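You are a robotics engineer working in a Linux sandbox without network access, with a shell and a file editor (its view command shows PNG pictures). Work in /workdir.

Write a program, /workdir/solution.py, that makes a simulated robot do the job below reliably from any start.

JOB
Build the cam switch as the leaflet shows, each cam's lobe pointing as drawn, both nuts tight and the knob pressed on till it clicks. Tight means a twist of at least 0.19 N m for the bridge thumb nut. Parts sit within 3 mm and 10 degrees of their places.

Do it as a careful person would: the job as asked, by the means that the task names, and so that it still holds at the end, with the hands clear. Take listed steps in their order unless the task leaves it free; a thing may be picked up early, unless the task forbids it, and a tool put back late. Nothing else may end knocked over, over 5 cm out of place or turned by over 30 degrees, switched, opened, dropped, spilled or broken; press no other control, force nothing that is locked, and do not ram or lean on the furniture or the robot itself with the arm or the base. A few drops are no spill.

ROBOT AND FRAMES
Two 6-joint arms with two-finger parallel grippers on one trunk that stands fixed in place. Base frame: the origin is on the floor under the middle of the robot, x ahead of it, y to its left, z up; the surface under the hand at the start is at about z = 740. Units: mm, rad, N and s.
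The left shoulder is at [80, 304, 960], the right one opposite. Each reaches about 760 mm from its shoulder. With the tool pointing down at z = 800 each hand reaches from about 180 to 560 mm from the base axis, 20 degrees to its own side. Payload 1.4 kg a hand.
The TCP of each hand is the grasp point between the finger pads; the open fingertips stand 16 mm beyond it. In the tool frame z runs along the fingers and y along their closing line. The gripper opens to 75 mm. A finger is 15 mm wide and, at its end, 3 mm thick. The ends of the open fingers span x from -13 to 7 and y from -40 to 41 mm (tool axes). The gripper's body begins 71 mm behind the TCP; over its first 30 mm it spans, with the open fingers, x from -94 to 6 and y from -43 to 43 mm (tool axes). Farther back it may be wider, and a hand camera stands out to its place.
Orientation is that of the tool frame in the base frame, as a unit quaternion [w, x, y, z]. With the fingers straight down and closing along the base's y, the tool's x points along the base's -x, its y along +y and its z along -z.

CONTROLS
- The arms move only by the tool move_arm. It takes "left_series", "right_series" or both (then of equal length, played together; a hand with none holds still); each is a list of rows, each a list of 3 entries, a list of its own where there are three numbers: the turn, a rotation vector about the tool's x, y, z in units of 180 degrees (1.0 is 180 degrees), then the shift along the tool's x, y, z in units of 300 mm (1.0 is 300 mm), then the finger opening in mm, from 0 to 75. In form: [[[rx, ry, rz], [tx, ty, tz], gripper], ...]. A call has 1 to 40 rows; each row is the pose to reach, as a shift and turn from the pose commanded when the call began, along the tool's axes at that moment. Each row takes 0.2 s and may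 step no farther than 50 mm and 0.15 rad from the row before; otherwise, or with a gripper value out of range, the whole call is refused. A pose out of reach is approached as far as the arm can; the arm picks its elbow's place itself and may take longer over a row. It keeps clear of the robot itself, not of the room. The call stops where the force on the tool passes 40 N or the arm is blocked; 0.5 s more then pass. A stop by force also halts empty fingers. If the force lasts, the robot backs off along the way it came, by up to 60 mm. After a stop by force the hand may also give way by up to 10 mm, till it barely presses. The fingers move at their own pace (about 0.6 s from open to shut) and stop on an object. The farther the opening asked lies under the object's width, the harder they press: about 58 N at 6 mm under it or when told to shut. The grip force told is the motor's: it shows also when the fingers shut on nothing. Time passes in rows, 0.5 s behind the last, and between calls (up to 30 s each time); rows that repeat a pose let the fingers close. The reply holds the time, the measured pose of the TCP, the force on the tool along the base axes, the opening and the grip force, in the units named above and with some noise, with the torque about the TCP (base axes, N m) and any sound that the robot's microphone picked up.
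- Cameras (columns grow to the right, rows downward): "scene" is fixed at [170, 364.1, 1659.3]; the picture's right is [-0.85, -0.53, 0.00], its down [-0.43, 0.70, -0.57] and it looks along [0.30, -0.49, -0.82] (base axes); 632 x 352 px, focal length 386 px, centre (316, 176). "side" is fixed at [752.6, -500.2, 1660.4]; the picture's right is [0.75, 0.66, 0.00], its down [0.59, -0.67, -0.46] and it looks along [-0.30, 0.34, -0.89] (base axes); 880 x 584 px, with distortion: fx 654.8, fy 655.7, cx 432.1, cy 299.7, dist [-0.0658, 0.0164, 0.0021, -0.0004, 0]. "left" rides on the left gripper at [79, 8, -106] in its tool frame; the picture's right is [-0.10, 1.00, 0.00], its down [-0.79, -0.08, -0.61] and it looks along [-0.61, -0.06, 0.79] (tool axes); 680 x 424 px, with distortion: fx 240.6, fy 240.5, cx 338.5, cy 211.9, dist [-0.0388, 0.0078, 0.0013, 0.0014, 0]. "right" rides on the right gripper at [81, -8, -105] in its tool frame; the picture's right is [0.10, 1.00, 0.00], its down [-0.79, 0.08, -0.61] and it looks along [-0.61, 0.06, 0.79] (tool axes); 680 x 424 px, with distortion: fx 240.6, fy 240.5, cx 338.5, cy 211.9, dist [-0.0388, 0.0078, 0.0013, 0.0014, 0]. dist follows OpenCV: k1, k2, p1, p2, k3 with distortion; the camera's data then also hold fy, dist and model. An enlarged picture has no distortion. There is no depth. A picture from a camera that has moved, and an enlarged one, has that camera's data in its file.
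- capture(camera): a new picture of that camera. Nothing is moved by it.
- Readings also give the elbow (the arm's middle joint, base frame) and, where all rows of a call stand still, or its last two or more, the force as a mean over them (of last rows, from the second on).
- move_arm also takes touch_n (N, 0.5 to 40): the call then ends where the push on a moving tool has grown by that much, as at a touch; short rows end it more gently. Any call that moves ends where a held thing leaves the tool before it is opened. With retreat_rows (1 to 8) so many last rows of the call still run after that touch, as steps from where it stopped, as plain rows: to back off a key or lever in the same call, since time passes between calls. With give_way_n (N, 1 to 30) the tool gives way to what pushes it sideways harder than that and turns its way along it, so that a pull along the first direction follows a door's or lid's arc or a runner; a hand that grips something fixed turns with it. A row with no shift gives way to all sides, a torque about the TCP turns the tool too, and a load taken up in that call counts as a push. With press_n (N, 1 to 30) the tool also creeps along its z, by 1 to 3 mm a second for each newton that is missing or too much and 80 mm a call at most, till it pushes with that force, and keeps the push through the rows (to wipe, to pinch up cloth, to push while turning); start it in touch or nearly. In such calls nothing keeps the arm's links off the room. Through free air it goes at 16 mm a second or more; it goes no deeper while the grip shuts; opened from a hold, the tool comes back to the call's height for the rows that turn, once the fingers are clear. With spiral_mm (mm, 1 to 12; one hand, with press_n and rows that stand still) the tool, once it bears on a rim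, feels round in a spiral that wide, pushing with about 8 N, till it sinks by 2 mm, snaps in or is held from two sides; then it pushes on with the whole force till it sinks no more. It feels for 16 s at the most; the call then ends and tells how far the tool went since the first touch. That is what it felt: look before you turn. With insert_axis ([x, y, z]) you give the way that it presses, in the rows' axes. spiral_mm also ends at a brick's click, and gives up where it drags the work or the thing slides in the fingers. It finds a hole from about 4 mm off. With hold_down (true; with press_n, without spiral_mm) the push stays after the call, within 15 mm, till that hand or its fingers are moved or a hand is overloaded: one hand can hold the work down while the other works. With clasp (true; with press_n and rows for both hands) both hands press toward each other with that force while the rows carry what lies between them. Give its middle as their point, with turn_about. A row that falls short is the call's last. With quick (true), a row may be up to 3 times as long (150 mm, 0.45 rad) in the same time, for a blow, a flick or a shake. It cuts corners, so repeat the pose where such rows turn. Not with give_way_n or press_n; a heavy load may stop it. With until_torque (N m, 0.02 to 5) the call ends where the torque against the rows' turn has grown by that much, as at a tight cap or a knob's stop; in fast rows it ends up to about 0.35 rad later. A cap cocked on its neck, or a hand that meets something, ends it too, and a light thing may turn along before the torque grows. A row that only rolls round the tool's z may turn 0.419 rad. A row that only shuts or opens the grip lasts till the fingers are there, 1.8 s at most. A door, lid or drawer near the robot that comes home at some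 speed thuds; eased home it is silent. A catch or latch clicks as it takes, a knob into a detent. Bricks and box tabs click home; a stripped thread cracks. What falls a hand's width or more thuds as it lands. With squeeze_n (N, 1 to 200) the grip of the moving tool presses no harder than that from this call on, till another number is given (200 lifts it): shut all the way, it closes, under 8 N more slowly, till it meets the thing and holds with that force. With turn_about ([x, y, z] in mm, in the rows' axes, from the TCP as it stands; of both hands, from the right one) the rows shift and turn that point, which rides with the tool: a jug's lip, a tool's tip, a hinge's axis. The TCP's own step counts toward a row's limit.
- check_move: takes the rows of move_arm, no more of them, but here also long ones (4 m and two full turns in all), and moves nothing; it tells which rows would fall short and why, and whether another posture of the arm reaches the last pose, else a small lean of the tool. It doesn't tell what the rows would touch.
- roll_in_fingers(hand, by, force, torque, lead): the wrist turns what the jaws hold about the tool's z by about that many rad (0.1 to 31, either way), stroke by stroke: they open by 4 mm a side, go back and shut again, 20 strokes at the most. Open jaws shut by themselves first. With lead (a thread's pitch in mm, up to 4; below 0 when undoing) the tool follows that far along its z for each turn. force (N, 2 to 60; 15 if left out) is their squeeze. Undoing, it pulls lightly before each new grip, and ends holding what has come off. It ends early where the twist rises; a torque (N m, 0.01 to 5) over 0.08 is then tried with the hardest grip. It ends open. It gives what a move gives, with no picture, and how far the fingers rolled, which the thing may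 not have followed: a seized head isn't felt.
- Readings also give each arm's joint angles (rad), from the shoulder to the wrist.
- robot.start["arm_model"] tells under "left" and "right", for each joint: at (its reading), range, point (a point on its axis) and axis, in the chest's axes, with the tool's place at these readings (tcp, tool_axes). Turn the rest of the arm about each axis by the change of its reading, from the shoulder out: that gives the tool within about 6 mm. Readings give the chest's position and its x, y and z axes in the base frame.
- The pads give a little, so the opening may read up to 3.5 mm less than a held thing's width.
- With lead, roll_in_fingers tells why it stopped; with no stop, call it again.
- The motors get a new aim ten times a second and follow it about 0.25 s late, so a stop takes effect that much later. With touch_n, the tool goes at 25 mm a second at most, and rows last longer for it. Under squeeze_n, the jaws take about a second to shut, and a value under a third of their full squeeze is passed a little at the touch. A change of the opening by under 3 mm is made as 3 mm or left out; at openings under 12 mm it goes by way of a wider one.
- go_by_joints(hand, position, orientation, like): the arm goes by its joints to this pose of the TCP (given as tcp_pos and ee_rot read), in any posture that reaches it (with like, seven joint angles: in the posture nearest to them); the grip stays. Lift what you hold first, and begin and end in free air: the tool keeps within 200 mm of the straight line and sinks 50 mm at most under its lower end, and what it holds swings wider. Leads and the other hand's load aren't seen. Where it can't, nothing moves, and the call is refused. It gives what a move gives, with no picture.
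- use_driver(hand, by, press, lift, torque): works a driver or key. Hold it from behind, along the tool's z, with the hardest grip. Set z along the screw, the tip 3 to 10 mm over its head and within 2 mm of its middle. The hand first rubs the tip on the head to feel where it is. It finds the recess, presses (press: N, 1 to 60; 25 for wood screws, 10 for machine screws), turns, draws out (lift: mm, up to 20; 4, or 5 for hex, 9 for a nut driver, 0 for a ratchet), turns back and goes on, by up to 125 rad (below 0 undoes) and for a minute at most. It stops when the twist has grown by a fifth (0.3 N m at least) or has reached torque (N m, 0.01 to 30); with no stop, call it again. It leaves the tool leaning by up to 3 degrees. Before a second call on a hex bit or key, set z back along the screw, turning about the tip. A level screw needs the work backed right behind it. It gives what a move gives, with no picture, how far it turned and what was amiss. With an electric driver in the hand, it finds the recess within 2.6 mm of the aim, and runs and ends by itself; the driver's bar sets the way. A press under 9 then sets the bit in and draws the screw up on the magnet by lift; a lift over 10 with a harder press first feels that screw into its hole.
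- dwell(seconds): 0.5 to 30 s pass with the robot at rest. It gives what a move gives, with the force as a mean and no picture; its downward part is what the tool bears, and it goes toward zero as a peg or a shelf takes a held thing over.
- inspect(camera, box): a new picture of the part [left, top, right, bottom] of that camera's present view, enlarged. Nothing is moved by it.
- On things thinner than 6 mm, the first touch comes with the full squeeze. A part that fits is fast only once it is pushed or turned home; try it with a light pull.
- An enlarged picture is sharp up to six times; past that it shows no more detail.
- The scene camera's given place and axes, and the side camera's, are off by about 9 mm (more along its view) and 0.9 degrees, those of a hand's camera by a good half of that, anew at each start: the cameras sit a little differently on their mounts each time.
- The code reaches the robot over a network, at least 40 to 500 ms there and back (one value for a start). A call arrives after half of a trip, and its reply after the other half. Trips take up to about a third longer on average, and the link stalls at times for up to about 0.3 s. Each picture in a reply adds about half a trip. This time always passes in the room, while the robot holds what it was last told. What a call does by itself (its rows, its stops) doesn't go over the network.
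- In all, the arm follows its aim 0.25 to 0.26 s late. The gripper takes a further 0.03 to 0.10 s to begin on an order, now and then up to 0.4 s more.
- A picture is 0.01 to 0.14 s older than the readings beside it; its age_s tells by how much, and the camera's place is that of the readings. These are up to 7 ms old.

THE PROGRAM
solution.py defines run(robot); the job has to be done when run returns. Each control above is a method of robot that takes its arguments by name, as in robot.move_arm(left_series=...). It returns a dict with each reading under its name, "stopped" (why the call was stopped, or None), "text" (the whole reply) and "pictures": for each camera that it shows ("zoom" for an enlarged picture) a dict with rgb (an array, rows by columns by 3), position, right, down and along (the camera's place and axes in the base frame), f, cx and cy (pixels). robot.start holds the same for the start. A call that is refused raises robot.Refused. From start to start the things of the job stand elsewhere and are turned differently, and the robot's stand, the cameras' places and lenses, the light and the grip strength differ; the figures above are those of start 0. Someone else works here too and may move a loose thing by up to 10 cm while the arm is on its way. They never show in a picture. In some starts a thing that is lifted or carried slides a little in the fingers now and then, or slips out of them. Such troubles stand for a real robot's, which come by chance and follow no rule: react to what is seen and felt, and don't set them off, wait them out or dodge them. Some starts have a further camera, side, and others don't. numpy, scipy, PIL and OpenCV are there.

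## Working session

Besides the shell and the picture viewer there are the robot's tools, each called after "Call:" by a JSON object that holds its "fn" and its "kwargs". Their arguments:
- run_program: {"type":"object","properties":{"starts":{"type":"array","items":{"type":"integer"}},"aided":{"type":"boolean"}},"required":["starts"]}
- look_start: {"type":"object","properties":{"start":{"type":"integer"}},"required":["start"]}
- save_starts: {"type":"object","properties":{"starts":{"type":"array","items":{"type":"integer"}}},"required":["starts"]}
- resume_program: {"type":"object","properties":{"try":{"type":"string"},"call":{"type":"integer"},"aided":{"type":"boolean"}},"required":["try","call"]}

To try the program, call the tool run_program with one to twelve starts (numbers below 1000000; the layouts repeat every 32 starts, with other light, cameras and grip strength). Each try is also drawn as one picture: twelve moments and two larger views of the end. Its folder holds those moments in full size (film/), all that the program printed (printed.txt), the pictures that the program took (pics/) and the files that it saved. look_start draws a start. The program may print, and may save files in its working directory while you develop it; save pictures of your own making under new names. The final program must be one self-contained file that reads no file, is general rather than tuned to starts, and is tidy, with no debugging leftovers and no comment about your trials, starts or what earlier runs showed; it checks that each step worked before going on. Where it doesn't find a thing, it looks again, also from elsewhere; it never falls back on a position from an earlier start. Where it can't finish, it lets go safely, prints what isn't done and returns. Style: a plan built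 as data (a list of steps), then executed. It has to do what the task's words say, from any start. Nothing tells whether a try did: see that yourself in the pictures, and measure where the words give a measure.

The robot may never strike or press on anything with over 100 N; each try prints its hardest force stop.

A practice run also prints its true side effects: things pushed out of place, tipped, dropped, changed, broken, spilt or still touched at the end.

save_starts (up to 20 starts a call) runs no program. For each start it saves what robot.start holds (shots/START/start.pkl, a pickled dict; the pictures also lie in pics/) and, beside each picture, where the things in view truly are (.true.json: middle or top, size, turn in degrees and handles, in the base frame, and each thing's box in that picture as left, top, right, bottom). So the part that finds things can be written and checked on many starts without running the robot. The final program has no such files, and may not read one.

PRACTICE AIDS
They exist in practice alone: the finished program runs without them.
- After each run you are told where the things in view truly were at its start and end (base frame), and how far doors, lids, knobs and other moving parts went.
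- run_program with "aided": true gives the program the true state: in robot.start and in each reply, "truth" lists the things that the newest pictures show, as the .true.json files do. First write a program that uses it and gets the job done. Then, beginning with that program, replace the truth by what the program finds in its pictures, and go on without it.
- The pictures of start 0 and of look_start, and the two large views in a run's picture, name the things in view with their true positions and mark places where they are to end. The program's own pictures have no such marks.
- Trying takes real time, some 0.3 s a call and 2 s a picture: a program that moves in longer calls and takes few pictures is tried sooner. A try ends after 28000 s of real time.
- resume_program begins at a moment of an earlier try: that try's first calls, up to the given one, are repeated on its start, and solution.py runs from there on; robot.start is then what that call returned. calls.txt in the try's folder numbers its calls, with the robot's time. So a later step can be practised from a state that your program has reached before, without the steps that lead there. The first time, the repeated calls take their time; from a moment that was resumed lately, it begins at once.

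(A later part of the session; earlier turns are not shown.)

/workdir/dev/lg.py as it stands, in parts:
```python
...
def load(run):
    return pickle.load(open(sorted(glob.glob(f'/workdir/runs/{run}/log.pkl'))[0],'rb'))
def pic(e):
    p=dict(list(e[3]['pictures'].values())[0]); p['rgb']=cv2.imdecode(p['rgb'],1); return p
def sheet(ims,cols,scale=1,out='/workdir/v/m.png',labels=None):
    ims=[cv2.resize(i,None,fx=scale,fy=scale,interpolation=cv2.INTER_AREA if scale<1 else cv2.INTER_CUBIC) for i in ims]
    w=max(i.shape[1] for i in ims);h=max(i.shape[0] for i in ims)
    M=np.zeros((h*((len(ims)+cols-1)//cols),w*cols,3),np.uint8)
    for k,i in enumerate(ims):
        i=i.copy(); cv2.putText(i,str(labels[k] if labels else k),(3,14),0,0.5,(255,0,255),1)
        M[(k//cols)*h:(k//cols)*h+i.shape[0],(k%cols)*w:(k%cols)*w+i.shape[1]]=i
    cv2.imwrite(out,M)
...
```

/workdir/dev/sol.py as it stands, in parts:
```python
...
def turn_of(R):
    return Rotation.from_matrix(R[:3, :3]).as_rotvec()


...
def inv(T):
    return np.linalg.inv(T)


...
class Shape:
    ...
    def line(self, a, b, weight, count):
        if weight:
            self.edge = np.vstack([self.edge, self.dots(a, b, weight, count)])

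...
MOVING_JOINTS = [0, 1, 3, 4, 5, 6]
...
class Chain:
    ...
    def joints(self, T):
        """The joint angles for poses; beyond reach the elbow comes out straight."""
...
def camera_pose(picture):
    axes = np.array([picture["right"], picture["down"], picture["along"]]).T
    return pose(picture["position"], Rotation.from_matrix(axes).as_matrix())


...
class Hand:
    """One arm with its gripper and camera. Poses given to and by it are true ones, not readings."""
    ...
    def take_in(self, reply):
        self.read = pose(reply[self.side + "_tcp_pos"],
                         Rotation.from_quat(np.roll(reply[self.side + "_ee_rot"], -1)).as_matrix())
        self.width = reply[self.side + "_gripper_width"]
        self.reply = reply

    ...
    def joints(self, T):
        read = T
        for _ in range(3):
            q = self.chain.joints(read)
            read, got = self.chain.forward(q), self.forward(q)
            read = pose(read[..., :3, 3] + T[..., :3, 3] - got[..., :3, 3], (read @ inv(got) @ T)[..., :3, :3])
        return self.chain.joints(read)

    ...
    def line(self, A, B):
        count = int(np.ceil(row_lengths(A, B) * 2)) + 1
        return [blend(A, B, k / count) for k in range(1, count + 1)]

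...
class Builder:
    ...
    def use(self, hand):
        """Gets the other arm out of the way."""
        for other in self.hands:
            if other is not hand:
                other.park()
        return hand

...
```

```bash
cd /workdir; grep -v -e lineup -e ' grip' runs/017_start0/trace.txt | cut -c1-110 | awk 'NR>52' | head -42; cd dev; cat > f1.py <<'E'
# sheet of pictures by call number: f1.py RUN n1 n2 ...
from lg import *
st,L=load(sys.argv[1]); ns=list(map(int,sys.argv[2:]))
P=[(e[3]['n'],e) for e in L if e[1] in('inspect','capture')]
ims=[];lab=[]
for n in ns:
    k,e=min(P,key=lambda p:abs(p[0]-n)); ims.append(np.ascontiguousarray(pic(e)['rgb'][::-1,::-1,::-1])); lab.append(k)
sheet(ims,3 if len(ims)>4 else 2,0.75 if len(ims)>4 else 1,labels=lab)
E
grep -c . ../runs/017_start0/calls.txt
```

```text
[94 146] gap 0.7 [ 0.6  -0.03] [-0.33 -0.59  0.01]
[96 148]  base 0.82 [ 0.03  0.11 -0.  ] [-0.    0.    0.02]
[96 148] gap 0.78 [ 0.51 -0.15] [-0.37 -0.43  0.14]
[102 155]  base 0.81 [-0.56 -0.18 -0.2 ] [-0.01  0.02 -0.03]
[102 155] entered [ 0.11  0.44 -1.15] [-0.32 -0.34 -0.08]
[105 158]  base 0.78 [ 0.38 -0.15  0.6 ] [-0.02 -0.03 -0.03]
[107 161]  base 0.8 [-1.17 -0.99 -0.38] [ 0.01  0.02 -0.07]
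[107 161] gap 5.47 [-3.85  0.53] [-0.09  0.71 -0.08]
[113 168]  base 0.8 [1.4  1.33 0.18] [0.04 0.06 0.35]
[113 168] gap 5.17 [ 2.48 -0.12] [-0.56 -1.18 -0.23]
[117 171]  base 0.83 [-0.08 -0.17  0.02] [-0.03 -0.06 -0.17]
[117 171] gap 5.69 [0.79 0.92] [-0.24 -0.57  0.04]
[124 179]  base 0.83 [0.2  0.1  0.06] [ 0.   -0.   -0.03]
[124 179] gap 5.44 [1.56 0.75] [-0.34 -0.72 -0.17]
[127 182]  base 0.83 [ 0.08  0.04 -0.04] [-0.   -0.   -0.03]
[127 182] gap 5.56 [1.13 0.77] [-0.35 -0.62 -0.15]
[135 191]  base 0.81 [-0.39 -0.14 -0.37] [ 0.02  0.01 -0.02]
[135 191] entered [-0.41  0.57 -1.5 ] [-0.31  0.16 -0.11]
[138 194]  base 0.77 [0.42 0.35 0.66] [-0.03  0.04  0.07]
[140 197]  base 0.82 [-0.84 -1.15 -0.21] [ 0.03 -0.03 -0.08]
[140 197] gap 3.41 [-2.62 -1.05] [-0.68  0.37  0.19]
[144 201]  base 0.83 [ 0.62  1.08 -0.18] [-0.03 -0.01 -0.  ]
[144 201] gap 4.31 [2.14 0.91] [-0.42 -0.56 -0.06]
[151 209]  base 0.84 [-0.74 -0.65  0.11] [ 0.01 -0.01 -0.04]
[151 209] gap 4.3 [0.03 0.42] [-0.4  -0.09 -0.13]
[154 212]  base 0.84 [ 0.93  0.62 -0.07] [0.01 0.04 0.19]
[154 212] gap 4.16 [1.99 0.27] [-0.54 -0.67 -0.22]
[159 217]  base 0.82 [-0.94 -0.83  0.01] [-0.01 -0.04 -0.12]
[159 217] gap 4.96 [-0.33  1.87] [-0.06 -0.18 -0.14]
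[162 220]  base 0.82 [ 0.44  0.8  -0.47] [-0.01  0.    0.01]
[162 220] entered [ 0.34  0.3  -1.57] [-0.47 -0.26  0.37]
[165 223]  base 0.78 [ 0.13 -0.24  0.93] [-0.01 -0.02 -0.05]
[167 227]  base 0.81 [-0.76 -0.65 -0.26] [ 0.01  0.01 -0.05]
[167 227] gap 0.49 [-3.15 -0.94] [ 0.48  0.53 -0.03]
[171 230]  base 0.82 [ 0.26  0.27 -0.11] [ 0.    0.02 -0.01]
[171 230] gap 0.94 [ 0.43 -0.28] [ 0.48 -0.52 -0.15]
[173 232]  base 0.82 [-0.11 -0.15 -0.03] [-0.  0.  0.]
[173 232] gap 1.17 [0.21 0.  ] [ 0.57 -0.38  0.  ]
[175 234]  base 0.81 [ 0.15  0.05 -0.  ] [ 0.01 -0.01  0.01]
[175 234] gap 1.12 [0.42 0.79] [ 0.73 -0.49  0.04]
[178 237]  base 0.83 [ 0.41  0.38 -0.19] [ 0.01 -0.    0.02]
[178 237] gap 1.21 [ 0.15 -1.33] [ 0.19 -0.3  -0.38]
246
```

```bash
cd /workdir/dev; cat > f2.py <<'E'
from lg import *
import matplotlib; matplotlib.use('Agg'); import matplotlib.pyplot as plt
E
python3 f2.py 2>&1 | tail -1; cat > f2.py <<'E'
from lg import *
runs=sys.argv[1:]; W,H=420,300; im=np.full((H*2,W*3,3),255,np.uint8)
cols=[(255,0,0),(0,160,0),(0,0,255),(200,0,200),(0,180,180),(180,180,0),(0,0,0),(120,120,255)]
for ri,r in enumerate(runs):
    st,L=load(r)
    for e in L:
        if e[1]=='note' and 'send' in e[2] and len(e[2]['aims'])>6 and e[2]['ok']:
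            d=e[2]; A=d['aims']; lead=A[-2]-A[-1]; lag=np.degrees(A[-2]-d['q1']); moved=np.degrees(d['q1']-d['q0'])
            rad=np.hypot(*(d['tool'][:2,3]-[60,300 if d['send']=='left' else -300]))
            q=d['q1']; out=264*np.sin(q[1])+252*np.sin(q[1]+q[2]-0.24)
            for j in range(6):
                if abs(lead[j])>1e-6 and abs(moved[j])>0.15:
                    x=int((j%3)*W+(out-100)/450*W); y=int((j//3)*H+H/2-lag[j]*45)
                    cv2.drawMarker(im,(x,y),cols[(2*ri+(d['send']=='left'))%8],cv2.MARKER_CROSS if abs(moved[j])>3 else cv2.MARKER_SQUARE,5)
for j in range(6):
    for k in range(-3,4): cv2.line(im,((j%3)*W,(j//3)*H+H//2+45*k),((j%3)*W+W-10,(j//3)*H+H//2+45*k),(200,200,200) if k else (0,0,0),1)
cv2.imwrite('../v/m.png',im)
E
python3 f2.py 017_start0 017_start9 017_start15
```

```text
ModuleNotFoundError: No module named 'matplotlib'
```

View /workdir/v/m.png

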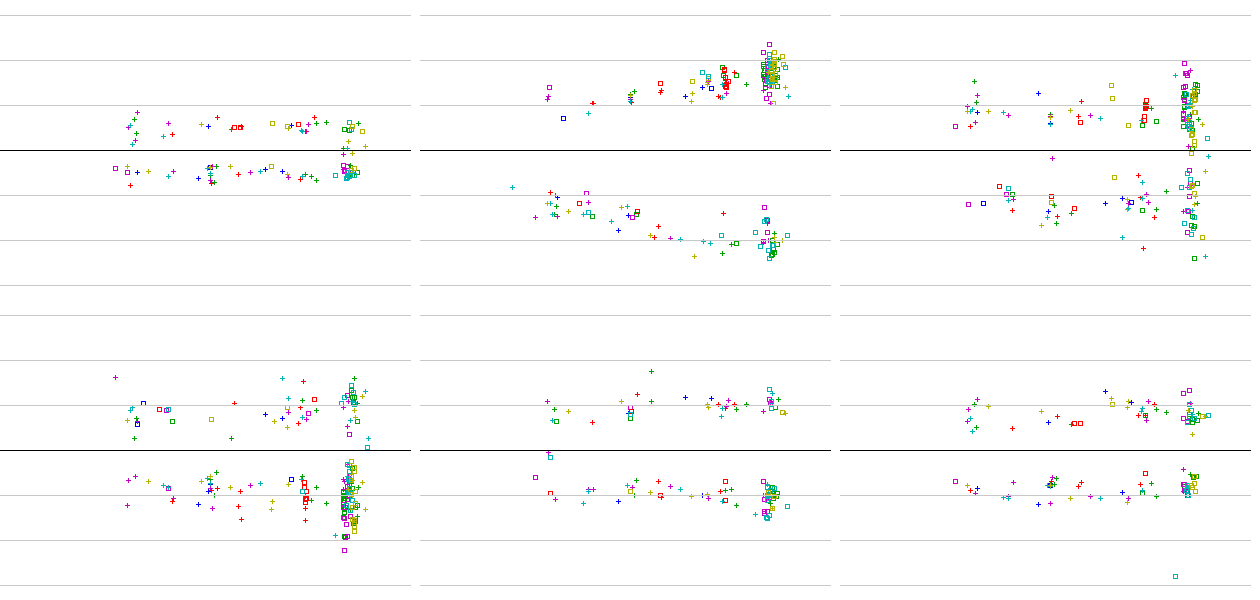

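```bash
cd /workdir; grep -v -e lineup -e ' grip' runs/017_start0/trace.txt | cut -c1-110 | awk 'NR>95' | head -24; cd dev; python3 f1.py 017_start0 49 78 181 200 215 240
```

```text
[182 242] entered [-0.35  0.17 -4.21] [ 0.4  -0.    0.13]
[182 242] slide [-0.35  0.17 57.44] [ 0.4  -0.    0.13]
[183 244] slide [-0.26  0.52 46.45] [ 0.06 -0.09  0.11]
[184 247] slide [-0.08  0.62 37.05] [ 0.06 -0.09  0.11]
[186 249]  base 0.69 [0.46 0.26 0.23] [-0.01 -0.02 -0.  ]
[186 249] slide [ 0.5   0.97 36.32] [ 0.13 -0.27 -0.68]
[188 252]  base 0.73 [-1.04 -0.67 -0.1 ] [ 0.01  0.02 -0.04]
[188 252] slide [ 0.12  1.56 36.47] [ 0.26 -0.48  0.12]
[190 255]  base 0.73 [-0.06 -0.34 -0.05] [ 0.    0.01 -0.14]
[190 255] slide [ 0.13  1.18 36.57] [ 0.03 -0.29  0.09]
[191 258] slide [ 0.53  0.21 33.8 ] [-0.09 -0.24  0.06]
[195 262]  base 0.79 [ 0.27 -0.37  0.17] [-0.07  0.    0.06]
[196 262] SEATED 0 0.84 [-0.04 -0.19  0.29] [ 0.05 -0.21  0.18]
[196 262] === step 1 switch
[199 267] spot switch [648.05 110.65 753.  ] 0.73 True
[199 267] fetch switch left [np.float64(5.83), np.float64(inf)] [664.32 109.24 737.4 ] 1.1 42.32 41.0
[201 273] again 0.76 [-2.34 -2.3  -4.3 ] [ 1.72 -0.82 -0.46]
[203 276] again 0.64 [-1.64  0.45  0.99] [-0.26  0.27  0.05]
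[204 279] sunk [1.69 1.2  5.27]
[205 281] sunk [1.58 1.81 4.77]
[206 283] sunk [-0.39  1.54  2.58]
[207 285] closed 23.7 58.5
[209 287] route 1 left 2.07 24.07 2.45
[212 292]  base 0.13 [  1.44 -10.55   0.87] [ 0.5  -3.62 -4.9 ]
```

View /workdir/v/m.png

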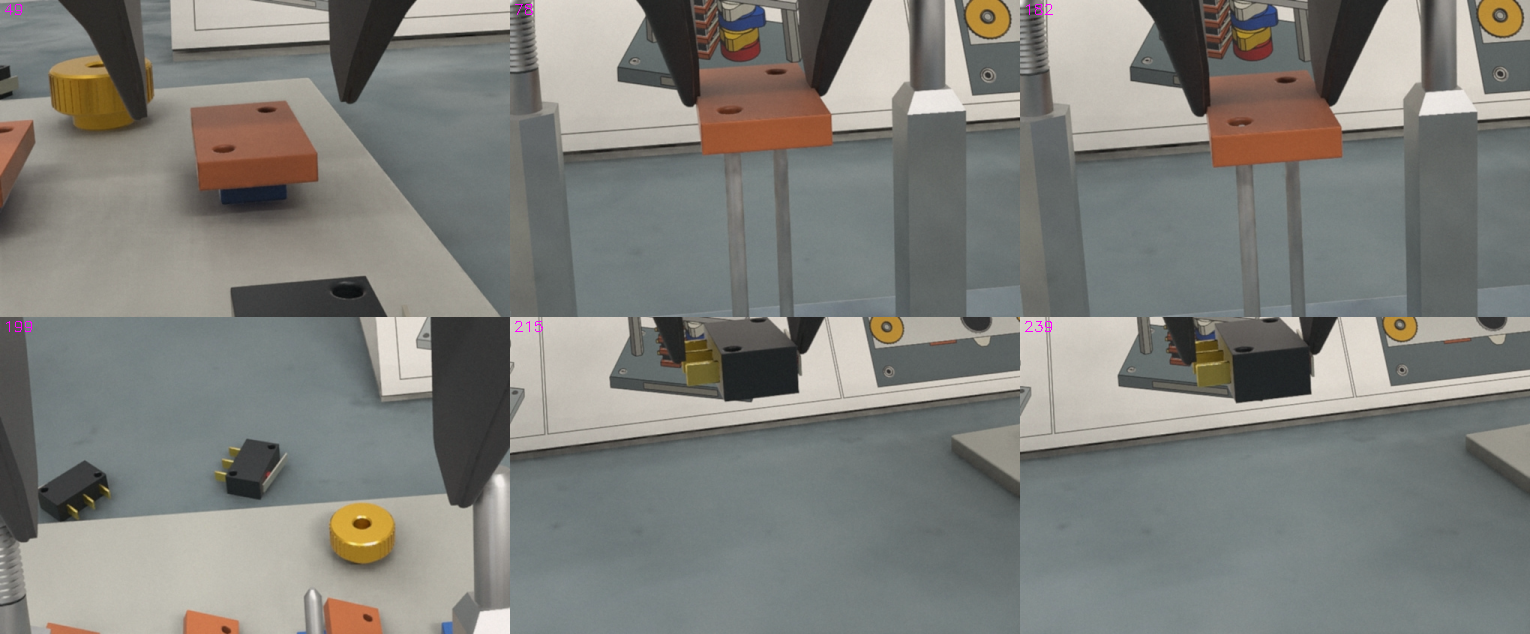

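```bash
cd /workdir; grep -v -e lineup  runs/017_start15/trace.txt | cut -c1-100 | awk 'NR>22' | grep -n -E "base 0\.[0-4]|entered|SEATED|route|sunk|closed|===|down" | awk -F'] ' '{print}' | uniq -f2 | head -50
```

```text
1:[42 76] === step 0 barrier
8:[58 98] sunk [-0.31  0.46 -0.52]
11:[59 100] closed 33.3 50.0
13:[61 102] route 0 left 0.64 4.73 3.43
33:[85 126] entered [-0.82 -0.78 -0.33] [-0.77  0.02 -0.24]
52:[126 170] route 0 left 0.77 4.95 3.43
72:[165 212] entered [ 10.57  12.27 185.07] [ 15.37 -13.6    1.11]
75:[170 218]  base 0.34 [-3.36 -0.55 -0.05] [-0.56 -0.07 -0.77]
78:[177 225]  base 0.45 [-0.3   1.63  0.92] [ 0.17 -0.03  0.15]
92:[201 250] entered [ 12.11  13.5  178.92] [ 13.57 -13.88   0.76]
95:[206 256]  base 0.42 [-2.88 -2.11 -1.92] [-0.52 -0.01 -0.62]
106:[219 269] entered [-0.94 -0.5  -0.09] [-2.44 -0.6   0.15]
125:[260 312] route 0 left 0.67 4.81 3.43
145:[286 338] entered [ 3.66  3.63 24.22] [ 1.6  -2.5  -0.27]
165:[309 360] entered [-1.07 -0.41 -0.22] [-0.24 -0.7   0.02]
185:[342 394] entered [ 0.25 -0.4  -6.81] [-0.61 -0.81  0.47]
201:[355 415]  base 0.43 [ 0.77 -1.2  -0.19] [ 0.06 -0.04  0.34]
207:[362 424] SEATED 0 0.78 [-0.24 -0.16  0.35] [ 0.15  0.43 -0.01]
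208:[362 424] === step 1 switch
214:[373 446] sunk [0.01 2.05 4.62]
215:[374 449] sunk [-0.5   2.47  4.52]
216:[375 451] sunk [-0.5   2.57  4.42]
217:[376 453] closed 26.7 50.3
219:[378 455] route 1 right 1.1 0.0 2.79
236:[396 475] entered [ 0.53 -0.13 -5.65] [-0.04 -0.39 -0.53]
243:[405 488] SEATED 1 0.73 [0.6  0.47 1.01] [ 0.84  0.1  -0.38]
244:[405 488] === step 2 red cam
251:[419 513] sunk [ 0.23 -0.13  0.22]
254:[420 514] closed 35.6 50.0
256:[422 517] route 2 right 0.59 4.77 2.66
276:[455 551] entered [  0.74  -2.47 -12.16] [-1.25 -0.19 -0.11]
304:[479 584] SEATED 2 0.7 [-0.46  0.02  1.06] [-0.77 -0.77 -0.27]
305:[479 584] === step 3 barrier
```

```bash
cd /workdir; awk '/^\[(7[0-9]|8[0-5]|21[0-9]|30[0-9]) /' runs/017_start15/trace.txt | grep -v grip | cut -c1-90; cd dev; cat > f3.py <<'E'
from lg import *
for r in sys.argv[1:]:
    st,L=load(r)
    for e in L:
        if e[1]=='note' and 'send' in e[2]:
            d=e[2]; A=d['aims']; want=np.degrees(A[-1]-d['q0'])
            if len(A)>6 and np.abs(want[[0,2,3,4,5]]).max()<0.05 and want[1]>0: print(r[-2:],e[3]['n'],d['send'][0],'%.2f'%want[1],np.degrees(d['q1']-d['q0']),end=' | ')
    print()
E
python3 f3.py 017_start0 017_start9 017_start15
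```

```text
[70 113]   lineup 4 0.8 [ 0.73  0.18 -0.03  0.04] -6.58
[71 114]   lineup 5 1.33 [ 0.73 -0.3  -0.02 -0.04] -6.57
[73 116]  base 0.79 [ 0.02 -0.5   0.04] [ 0.04 -0.01 -0.04]
[73 116] gap 5.98 [0.32 0.46] [-0.43 -0.19 -0.28]
[73 116]   lineup 0 1.42 [ 0.77 -0.34 -0.03 -0.31] -6.93
[74 117]   lineup 1 0.28 [ 0.72 -0.01 -0.1  -0.2 ] -6.54
[75 117]  base 0.78 [-0.11 -0.27  0.16] [ 0.03 -0.01 -0.01]
[75 117] gap 6.02 [0.33 0.46] [-0.53 -0.19 -0.24]
[75 117]   lineup 0 1.41 [ 0.77 -0.33 -0.02 -0.26] -6.97
[76 118]   lineup 1 0.37 [0.74 0.08 0.04 0.07] -6.7
[77 118]  base 0.8 [-0.18 -0.08 -0.29] [ 0.01  0.   -0.02]
[77 118] gap 5.42 [0.31 0.24] [-0.58 -0.21  0.09]
[77 118]   lineup 0 1.39 [ 0.7  -0.29 -0.    0.1 ] -6.34
[78 120]   lineup 1 1.18 [ 0.65  0.24  0.11 -0.03] -5.87
[79 121]   lineup 2 0.72 [ 0.55  0.1  -0.18  0.01] -4.97
[80 122]   lineup 3 0.27 [ 0.55  0.02  0.08 -0.01] -4.95
[81 122]  base 0.8 [0.34 0.01 0.31] [ 0.04 -0.03  0.01]
[81 122] gap 4.19 [0.25 0.1 ] [-0.45 -0.25  0.39]
[81 122]   lineup 0 1.27 [ 0.56 -0.2   0.03  0.41] -5.05
[82 123]   lineup 1 0.51 [ 0.51  0.06  0.1  -0.07] -4.62
[83 124]   lineup 2 0.4 [ 0.5  -0.1  -0.05 -0.16] -4.48
[85 126]  base 0.82 [-0.02  0.15 -0.6 ] [-0.08  0.06  0.  ]
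[85 126] entered [-0.82 -0.78 -0.33] [-0.77  0.02 -0.24]
[210 259]  base 0.75 [-0.25  2.79  2.4 ] [0.38 0.02 0.5 ]
[210 259] gap 7.31 [4.59 1.39] [-1.93 -1.85 -0.76]
[210 259]   lineup 0 3.54 [ 0.79  0.43 -0.89 -0.57] -7.2
[211 261]   lineup 1 1.69 [0.57 0.25 0.39 0.04] -5.13
[212 262]   lineup 2 0.58 [ 0.55  0.05 -0.15  0.11] -5.01
[213 263]   lineup 3 0.5 [ 0.54  0.05 -0.12  0.12] -4.91
[214 264]   lineup 4 0.73 [ 0.54  0.03  0.21 -0.03] -4.89
[215 265]   lineup 5 1.29 [ 0.57 -0.28  0.07  0.03] -5.15
[217 266]  base 0.76 [-0.49 -0.66 -0.25] [ 0.07  0.01 -0.01]
[217 266] gap 3.6 [0.5  1.09] [-1.98 -0.89  0.26]
[217 266]   lineup 0 0.4 [0.48 0.01 0.15 0.23] -4.36
[219 269]  base 0.79 [-0.23  0.17 -0.37] [-0.05  0.02 -0.03]
[219 269] entered [-0.94 -0.5  -0.09] [-2.44 -0.6   0.15]
[300 351]   lineup 1 1.54 [ 0.23  0.33 -0.12 -0.03] -2.11
[301 352]   lineup 2 0.38 [ 0.23  0.09 -0.01  0.15] -2.06
[302 352]  base 0.79 [-0.04 -0.1  -0.07] [ 0.    0.01 -0.02]
[302 352] gap 1.83 [ 0.06 -0.14] [-0.21 -0.94 -0.07]
[302 352]   lineup 0 0.84 [ 0.29 -0.19 -0.05 -0.06] -2.66
[303 354]   lineup 1 1.37 [ 0.05  0.29 -0.   -0.05] -0.46
[304 355]   lineup 2 0.65 [ 0.03  0.12 -0.03 -0.1 ] -0.3
[305 356]   lineup 3 0.77 [ 0.02 -0.12 -0.2  -0.16] -0.22
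[306 357]   lineup 4 0.46 [ 0.02 -0.02 -0.08  0.18] -0.19
[307 358]   lineup 5 0.4 [-0.   -0.04  0.1  -0.06] 0.01
[309 360]  base 0.79 [-0.48 -0.28 -0.17] [-0.04  0.   -0.01]
[309 360] entered [-1.07 -0.41 -0.22] [-0.24 -0.7   0.02]
t0 52 l 1.05 [ 0.03  0.75 -0.03  0.05  0.09 -0.11] | t0 53 l 0.31 [ 0.13 -0.04  0.17 -0.15  0.04 -0.  ] | t0 54 l 0.25 [-0.03  0.04 -0.1   0.12 -0.12 -0.01] | t0 77 l 1.97 [-0.04  1.51  0.14 -0.32 -0.05  0.02] | t0 101 l 0.89 [-0.03  0.34 -0.25  0.2  -0.1  -0.08] | t0 134 l 1.36 [-0.03  0.84  0.01 -0.14  0.02  0.03] | t0 161 l 1.23 [ 0.04  0.62  0.11 -0.22 -0.16 -0.04] | t0 181 l 1.01 [-0.07  0.81 -0.19 -0.03 -0.09  0.05] | t0 204 l 1.04 [ 0.12  0.59 -0.23  0.11 -0.01 -0.02] | t0 205 l 0.55 [ 0.05 -0.04  0.2  -0.17 -0.   -0.07] | t0 206 l 0.52 [-0.08 -0.06  0.52 -0.19 -0.01  0.04] | 
t9 53 l 0.78 [-0.05  0.68  0.52 -0.04 -0.01 -0.16] | t9 85 l 1.78 [-0.04  1.57 -0.14 -0.16  0.22 -0.03] | t9 123 l 1.34 [-0.19  1.29  0.27 -0.12 -0.12 -0.13] | t9 150 l 1.62 [ 0.01  0.98  0.92 -0.99  0.35 -0.09] | t9 174 r 0.66 [ 0.08  0.54  0.07 -0.16  0.17  0.09] | t9 190 r 1.61 [ 0.11  1.44 -0.28  0.17  0.14  0.  ] | 
15 58 l 0.98 [-0.02  0.81  0.45 -0.06 -0.03 -0.02] | 15 84 l 1.38 [ 0.05  0.74 -0.37  0.25  0.04  0.08] | 15 218 l 1.37 [-0.    0.56 -0.14  0.11 -0.07  0.01] | 15 341 l 1.44 [ 0.03  1.29  0.06 -0.52  0.09 -0.07] | 15 373 r 1.14 [ 0.03  0.59  0.31 -0.13 -0.05 -0.  ] | 15 374 r 0.43 [ 0.03 -0.04  0.11 -0.12 -0.11 -0.04] | 15 375 r 0.43 [ 0.01  0.04 -0.05  0.01  0.    0.  ] | 15 395 r 1.71 [ 0.    1.55 -0.32  0.05  0.05 -0.14] | 15 419 r 1.01 [-0.    0.83  0.28 -0.11  0.06 -0.15] | 15 454 r 0.98 [-0.05  1.28  0.22 -0.06  0.04  0.13] | 
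```

```bash
cd /workdir/dev; cat > f4.py <<'E'
from lg import *
class R0:
    def __init__(s,st): s.start=st
st,L=load(sys.argv[1]); side=sys.argv[2]; a,b=int(sys.argv[3]),int(sys.argv[4]); h=Hand(R0(st),side); q0=None
for i,e in enumerate(L):
    if a<=e[3]['n']<=b:
        if e[1]=='inspect':
            q=h.chain.joints(camera_pose(pic(e))@inv(h.stated_mount)); q0=q if q0 is None else q0
            print(e[3]['n'],'pic ',e[3].get('clock'),np.degrees(q-q0))
        if e[1]=='note' and 'send' in e[2]:
            d=e[2]; q0=d['q1'] if q0 is None else q0; r=L[i-1][3]
            print(e[3]['n'],'move',r.get('clock'),np.degrees(d['q1']-q0),'first',np.degrees(d['aims'][0]-d['q0'])[3:],'aim',np.degrees(d['aims'][-1]-q0))
print(L[30][3].keys())
E
python3 f4.py 017_start15 left 66 84
```

```text
66 pic  None [0. 0. 0. 0. 0. 0.]
67 move 110.2 [-0.06  0.46 -0.72 -0.58 -0.19 -0.75] first [-2.4  -1.6  -2.76] aim [ 0.    0.    0.   -0.49 -0.14 -0.6 ]
68 move 111.2 [-0.05  0.38 -0.61  0.48 -0.35 -0.58] first [ 2.99 -1.59  1.49] aim [-0.06  0.46 -0.72  0.11 -0.33 -0.61]
69 move 112.3 [-0.06  0.39 -0.6  -0.23 -0.33 -0.47] first [-2.32  1.36  0.  ] aim [-0.05  0.38 -0.61  0.01 -0.29 -0.58]
70 move 113.3 [-0.09  0.4  -0.56 -0.21 -0.38 -0.65] first [ 1.61  0.   -1.48] aim [-0.06  0.39 -0.6   0.   -0.33 -0.61]
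71 move 114.4 [-0.06  0.25 -0.25  0.01 -0.3  -0.56] first [1.44 0.   0.  ] aim [-0.09  0.4  -0.56 -0.03 -0.38 -0.65]
72 move 115.5 [-0.08  0.44 -0.58 -0.1  -0.28 -0.63] first [-1.79  0.    0.  ] aim [-0.06  0.25 -0.25 -0.29 -0.3  -0.56]
73 pic  None [-0.04  0.06  0.09 -0.34 -0.15 -0.64]
74 move 116.8 [-0.11  0.43 -0.61 -0.1  -0.29 -0.75] first [-1.93  0.   -1.95] aim [-0.04  0.06  0.09 -0.68 -0.15 -0.94]
75 pic  None [-0.07  0.03  0.11 -0.39 -0.16 -0.77]
76 move 118.2 [-0.1   0.38 -0.54 -0.27 -0.33 -1.1 ] first [-1.91  0.   -1.81] aim [-0.07  0.03  0.11 -0.72 -0.16 -1.03]
77 pic  None [-0.08 -0.02  0.41 -0.66 -0.17 -1.06]
78 move 119.5 [-0.08  0.39 -0.31 -0.6  -0.29 -0.94] first [-1.77  0.    0.  ] aim [-0.08 -0.02  0.41 -0.95 -0.17 -1.06]
79 move 120.6 [-0.11  0.32  0.01 -0.72 -0.09 -0.98] first [1.62 1.51 0.  ] aim [-0.08  0.39 -0.31 -0.36 -0.18 -0.94]
80 move 121.7 [-0.08  0.57 -0.46 -0.26 -0.24 -0.96] first [ 1.2  -1.69  0.  ] aim [-0.11  0.32  0.01 -0.62 -0.26 -0.98]
81 pic  None [-0.04  0.05  0.48 -0.81 -0.07 -1.06]
82 move 123.1 [-0.08  0.32  0.05 -0.71 -0.24 -0.58] first [-1.51  0.    2.25] aim [-0.04  0.05  0.48 -1.01 -0.07 -0.65]
83 move 124.1 [-0.1   0.29  0.12 -0.61 -0.15 -0.5 ] first [1.09 1.48 0.  ] aim [-0.08  0.32  0.05 -0.65 -0.14 -0.58]
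84 move 126.4 [-0.05  1.03 -0.25 -0.36 -0.11 -0.42] first [-0. -0. -0.] aim [-0.1   1.67  0.12 -0.61 -0.15 -0.5 ]
dict_keys(['n'])
```

```bash
cd /workdir/dev; cat > f5.py <<'E'
from lg import *
class R0:
    def __init__(s,st): s.start=st
for r in sys.argv[1:]:
  st,L=load(r)
  for side in('left','right'):
    h=Hand(R0(st),side); D=[]; last=None; E=[]
    for e in L:
        if e[1]=='move_arm': h.take_in(e[3]); last=e; E.append(np.degrees(h.q-(np.array(e[3][side+'_joint angles'])[MOVING_JOINTS]-[0,0,0,0,np.pi/2,0])))
        if e[1]=='inspect' and e[2]['camera']==side:
            M=inv(h.read)@camera_pose(e[3]['pictures']['zoom'])@inv(h.stated_mount); D.append(np.r_[M[:3,3],np.degrees(turn_of(M))])
    D=np.array(D); print(r,side,len(D),np.median(D,0),D.std(0)); E=np.array(E); print('   q-joints',E.mean(0),E.std(0),np.median(np.abs(np.diff(E,axis=0)),0))
print(last[3]['left_tcp_pos'],last[3]['left_ee_rot'],last[3]['left_joint angles'],{k:v for k,v in e[3].get('pictures',{}).get('zoom',{}).items() if k!='rgb'}, list(last[3]['pictures']))
E
python3 f5.py 017_start0 017_start9 017_start15
```

```text
017_start0 left 89 [-0.67 -0.23 -0.54  0.   -0.04  0.07] [0.27 0.25 0.2  0.05 0.05 0.05]
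   q-joints [-76.48   0.06  -0.06   0.02 -38.58 -54.78] [36.11  0.08  0.15  0.13 23.53 34.09] [0.04 0.07 0.12 0.1  0.13 0.1 ]
017_start0 right 9 [-0.12  0.04  0.    0.05 -0.1  -0.09] [0.16 0.19 0.27 0.03 0.03 0.03]
   q-joints [ 0.01 -0.01  0.   -0.04  0.   -0.  ] [0.03 0.05 0.03 0.04 0.01 0.05] [0. 0. 0. 0. 0. 0.]
017_start9 left 52 [ 0.94  0.79 -0.2   0.13  0.02  0.01] [0.42 0.32 0.38 0.06 0.07 0.04]
   q-joints [-30.84   0.04  -0.13   0.08  30.72  82.12] [34.79  0.07  0.12  0.1  20.82 55.35] [0.09 0.06 0.07 0.07 0.13 0.06]
017_start9 right 25 [-0.17  0.09 -0.14 -0.03 -0.13  0.01] [0.24 0.31 0.19 0.04 0.05 0.04]
   q-joints [-0.03 -0.01 -0.04  0.05  0.04 -0.05] [0.05 0.05 0.06 0.06 0.04 0.06] [0.   0.01 0.02 0.   0.   0.  ]
017_start15 left 95 [ 0.5  -0.85 -0.32  0.09 -0.07 -0.09] [0.34 0.29 0.32 0.07 0.06 0.06]
   q-joints [-41.18   0.    -0.02   0.03  28.99  73.46] [33.81  0.07  0.13  0.11 17.23 39.57] [0.02 0.03 0.06 0.04 0.04 0.04]
017_start15 right 48 [ 0.1   0.22  0.12  0.07 -0.    0.06] [0.43 0.43 0.36 0.07 0.06 0.05]
   q-joints [-0.01  0.01 -0.02  0.02 -0.    0.  ] [0.04 0.07 0.1  0.08 0.04 0.04] [0. 0. 0. 0. 0. 0.]
[306.0, 329.8, 964.9] [0.056, 0.022, 0.998, -0.008] [-0.113, -0.026, 0.0, 1.897, 1.161, 1.539, -0.155] {} []
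```

```bash
cd /workdir/dev; cat > f6.py <<'E'
from lg import *
runs=sys.argv[1:]; W,H=420,400; im=np.full((H,W*3,3),255,np.uint8)
cols=[(255,0,0),(0,160,0),(0,0,255),(200,0,200),(0,180,180),(180,180,0),(0,0,0),(120,120,255)]
for j in range(3):
    for k in range(-4,5): cv2.line(im,(j*W,H//2+k*50),(j*W+W-10,H//2+k*50),(220,220,220) if k else (0,0,0),1); cv2.line(im,(j*W+W//2+k*45,0),(j*W+W//2+k*45,H),(220,220,220) if k else (0,0,0),1)
oth=[]
for ri,r in enumerate(runs):
    st,L=load(r); last={}
    for e in L:
        if e[1]=='note' and 'send' in e[2]:
            d=e[2]; A=d['aims']; p=last.get(d['send']); last[d['send']]=d['q1']
            if len(A)==2 and np.abs(A[0]-A[1]).max()>1e-4:
                size=np.degrees(A[0]-p); got=np.degrees(d['q1']-p); oth.append(got[:3])
                for j in range(3): cv2.drawMarker(im,(int(j*W+W/2+size[3+j]*45),int(H/2-got[3+j]*100)),cols[(2*ri+(d['send']=='left'))%8],cv2.MARKER_CROSS,5)
print(np.std(oth,0)); cv2.imwrite('../v/m.png',im)
E
python3 f6.py 017_start0 017_start9 017_start15
```

```text
[0.05 0.1  0.24]
```

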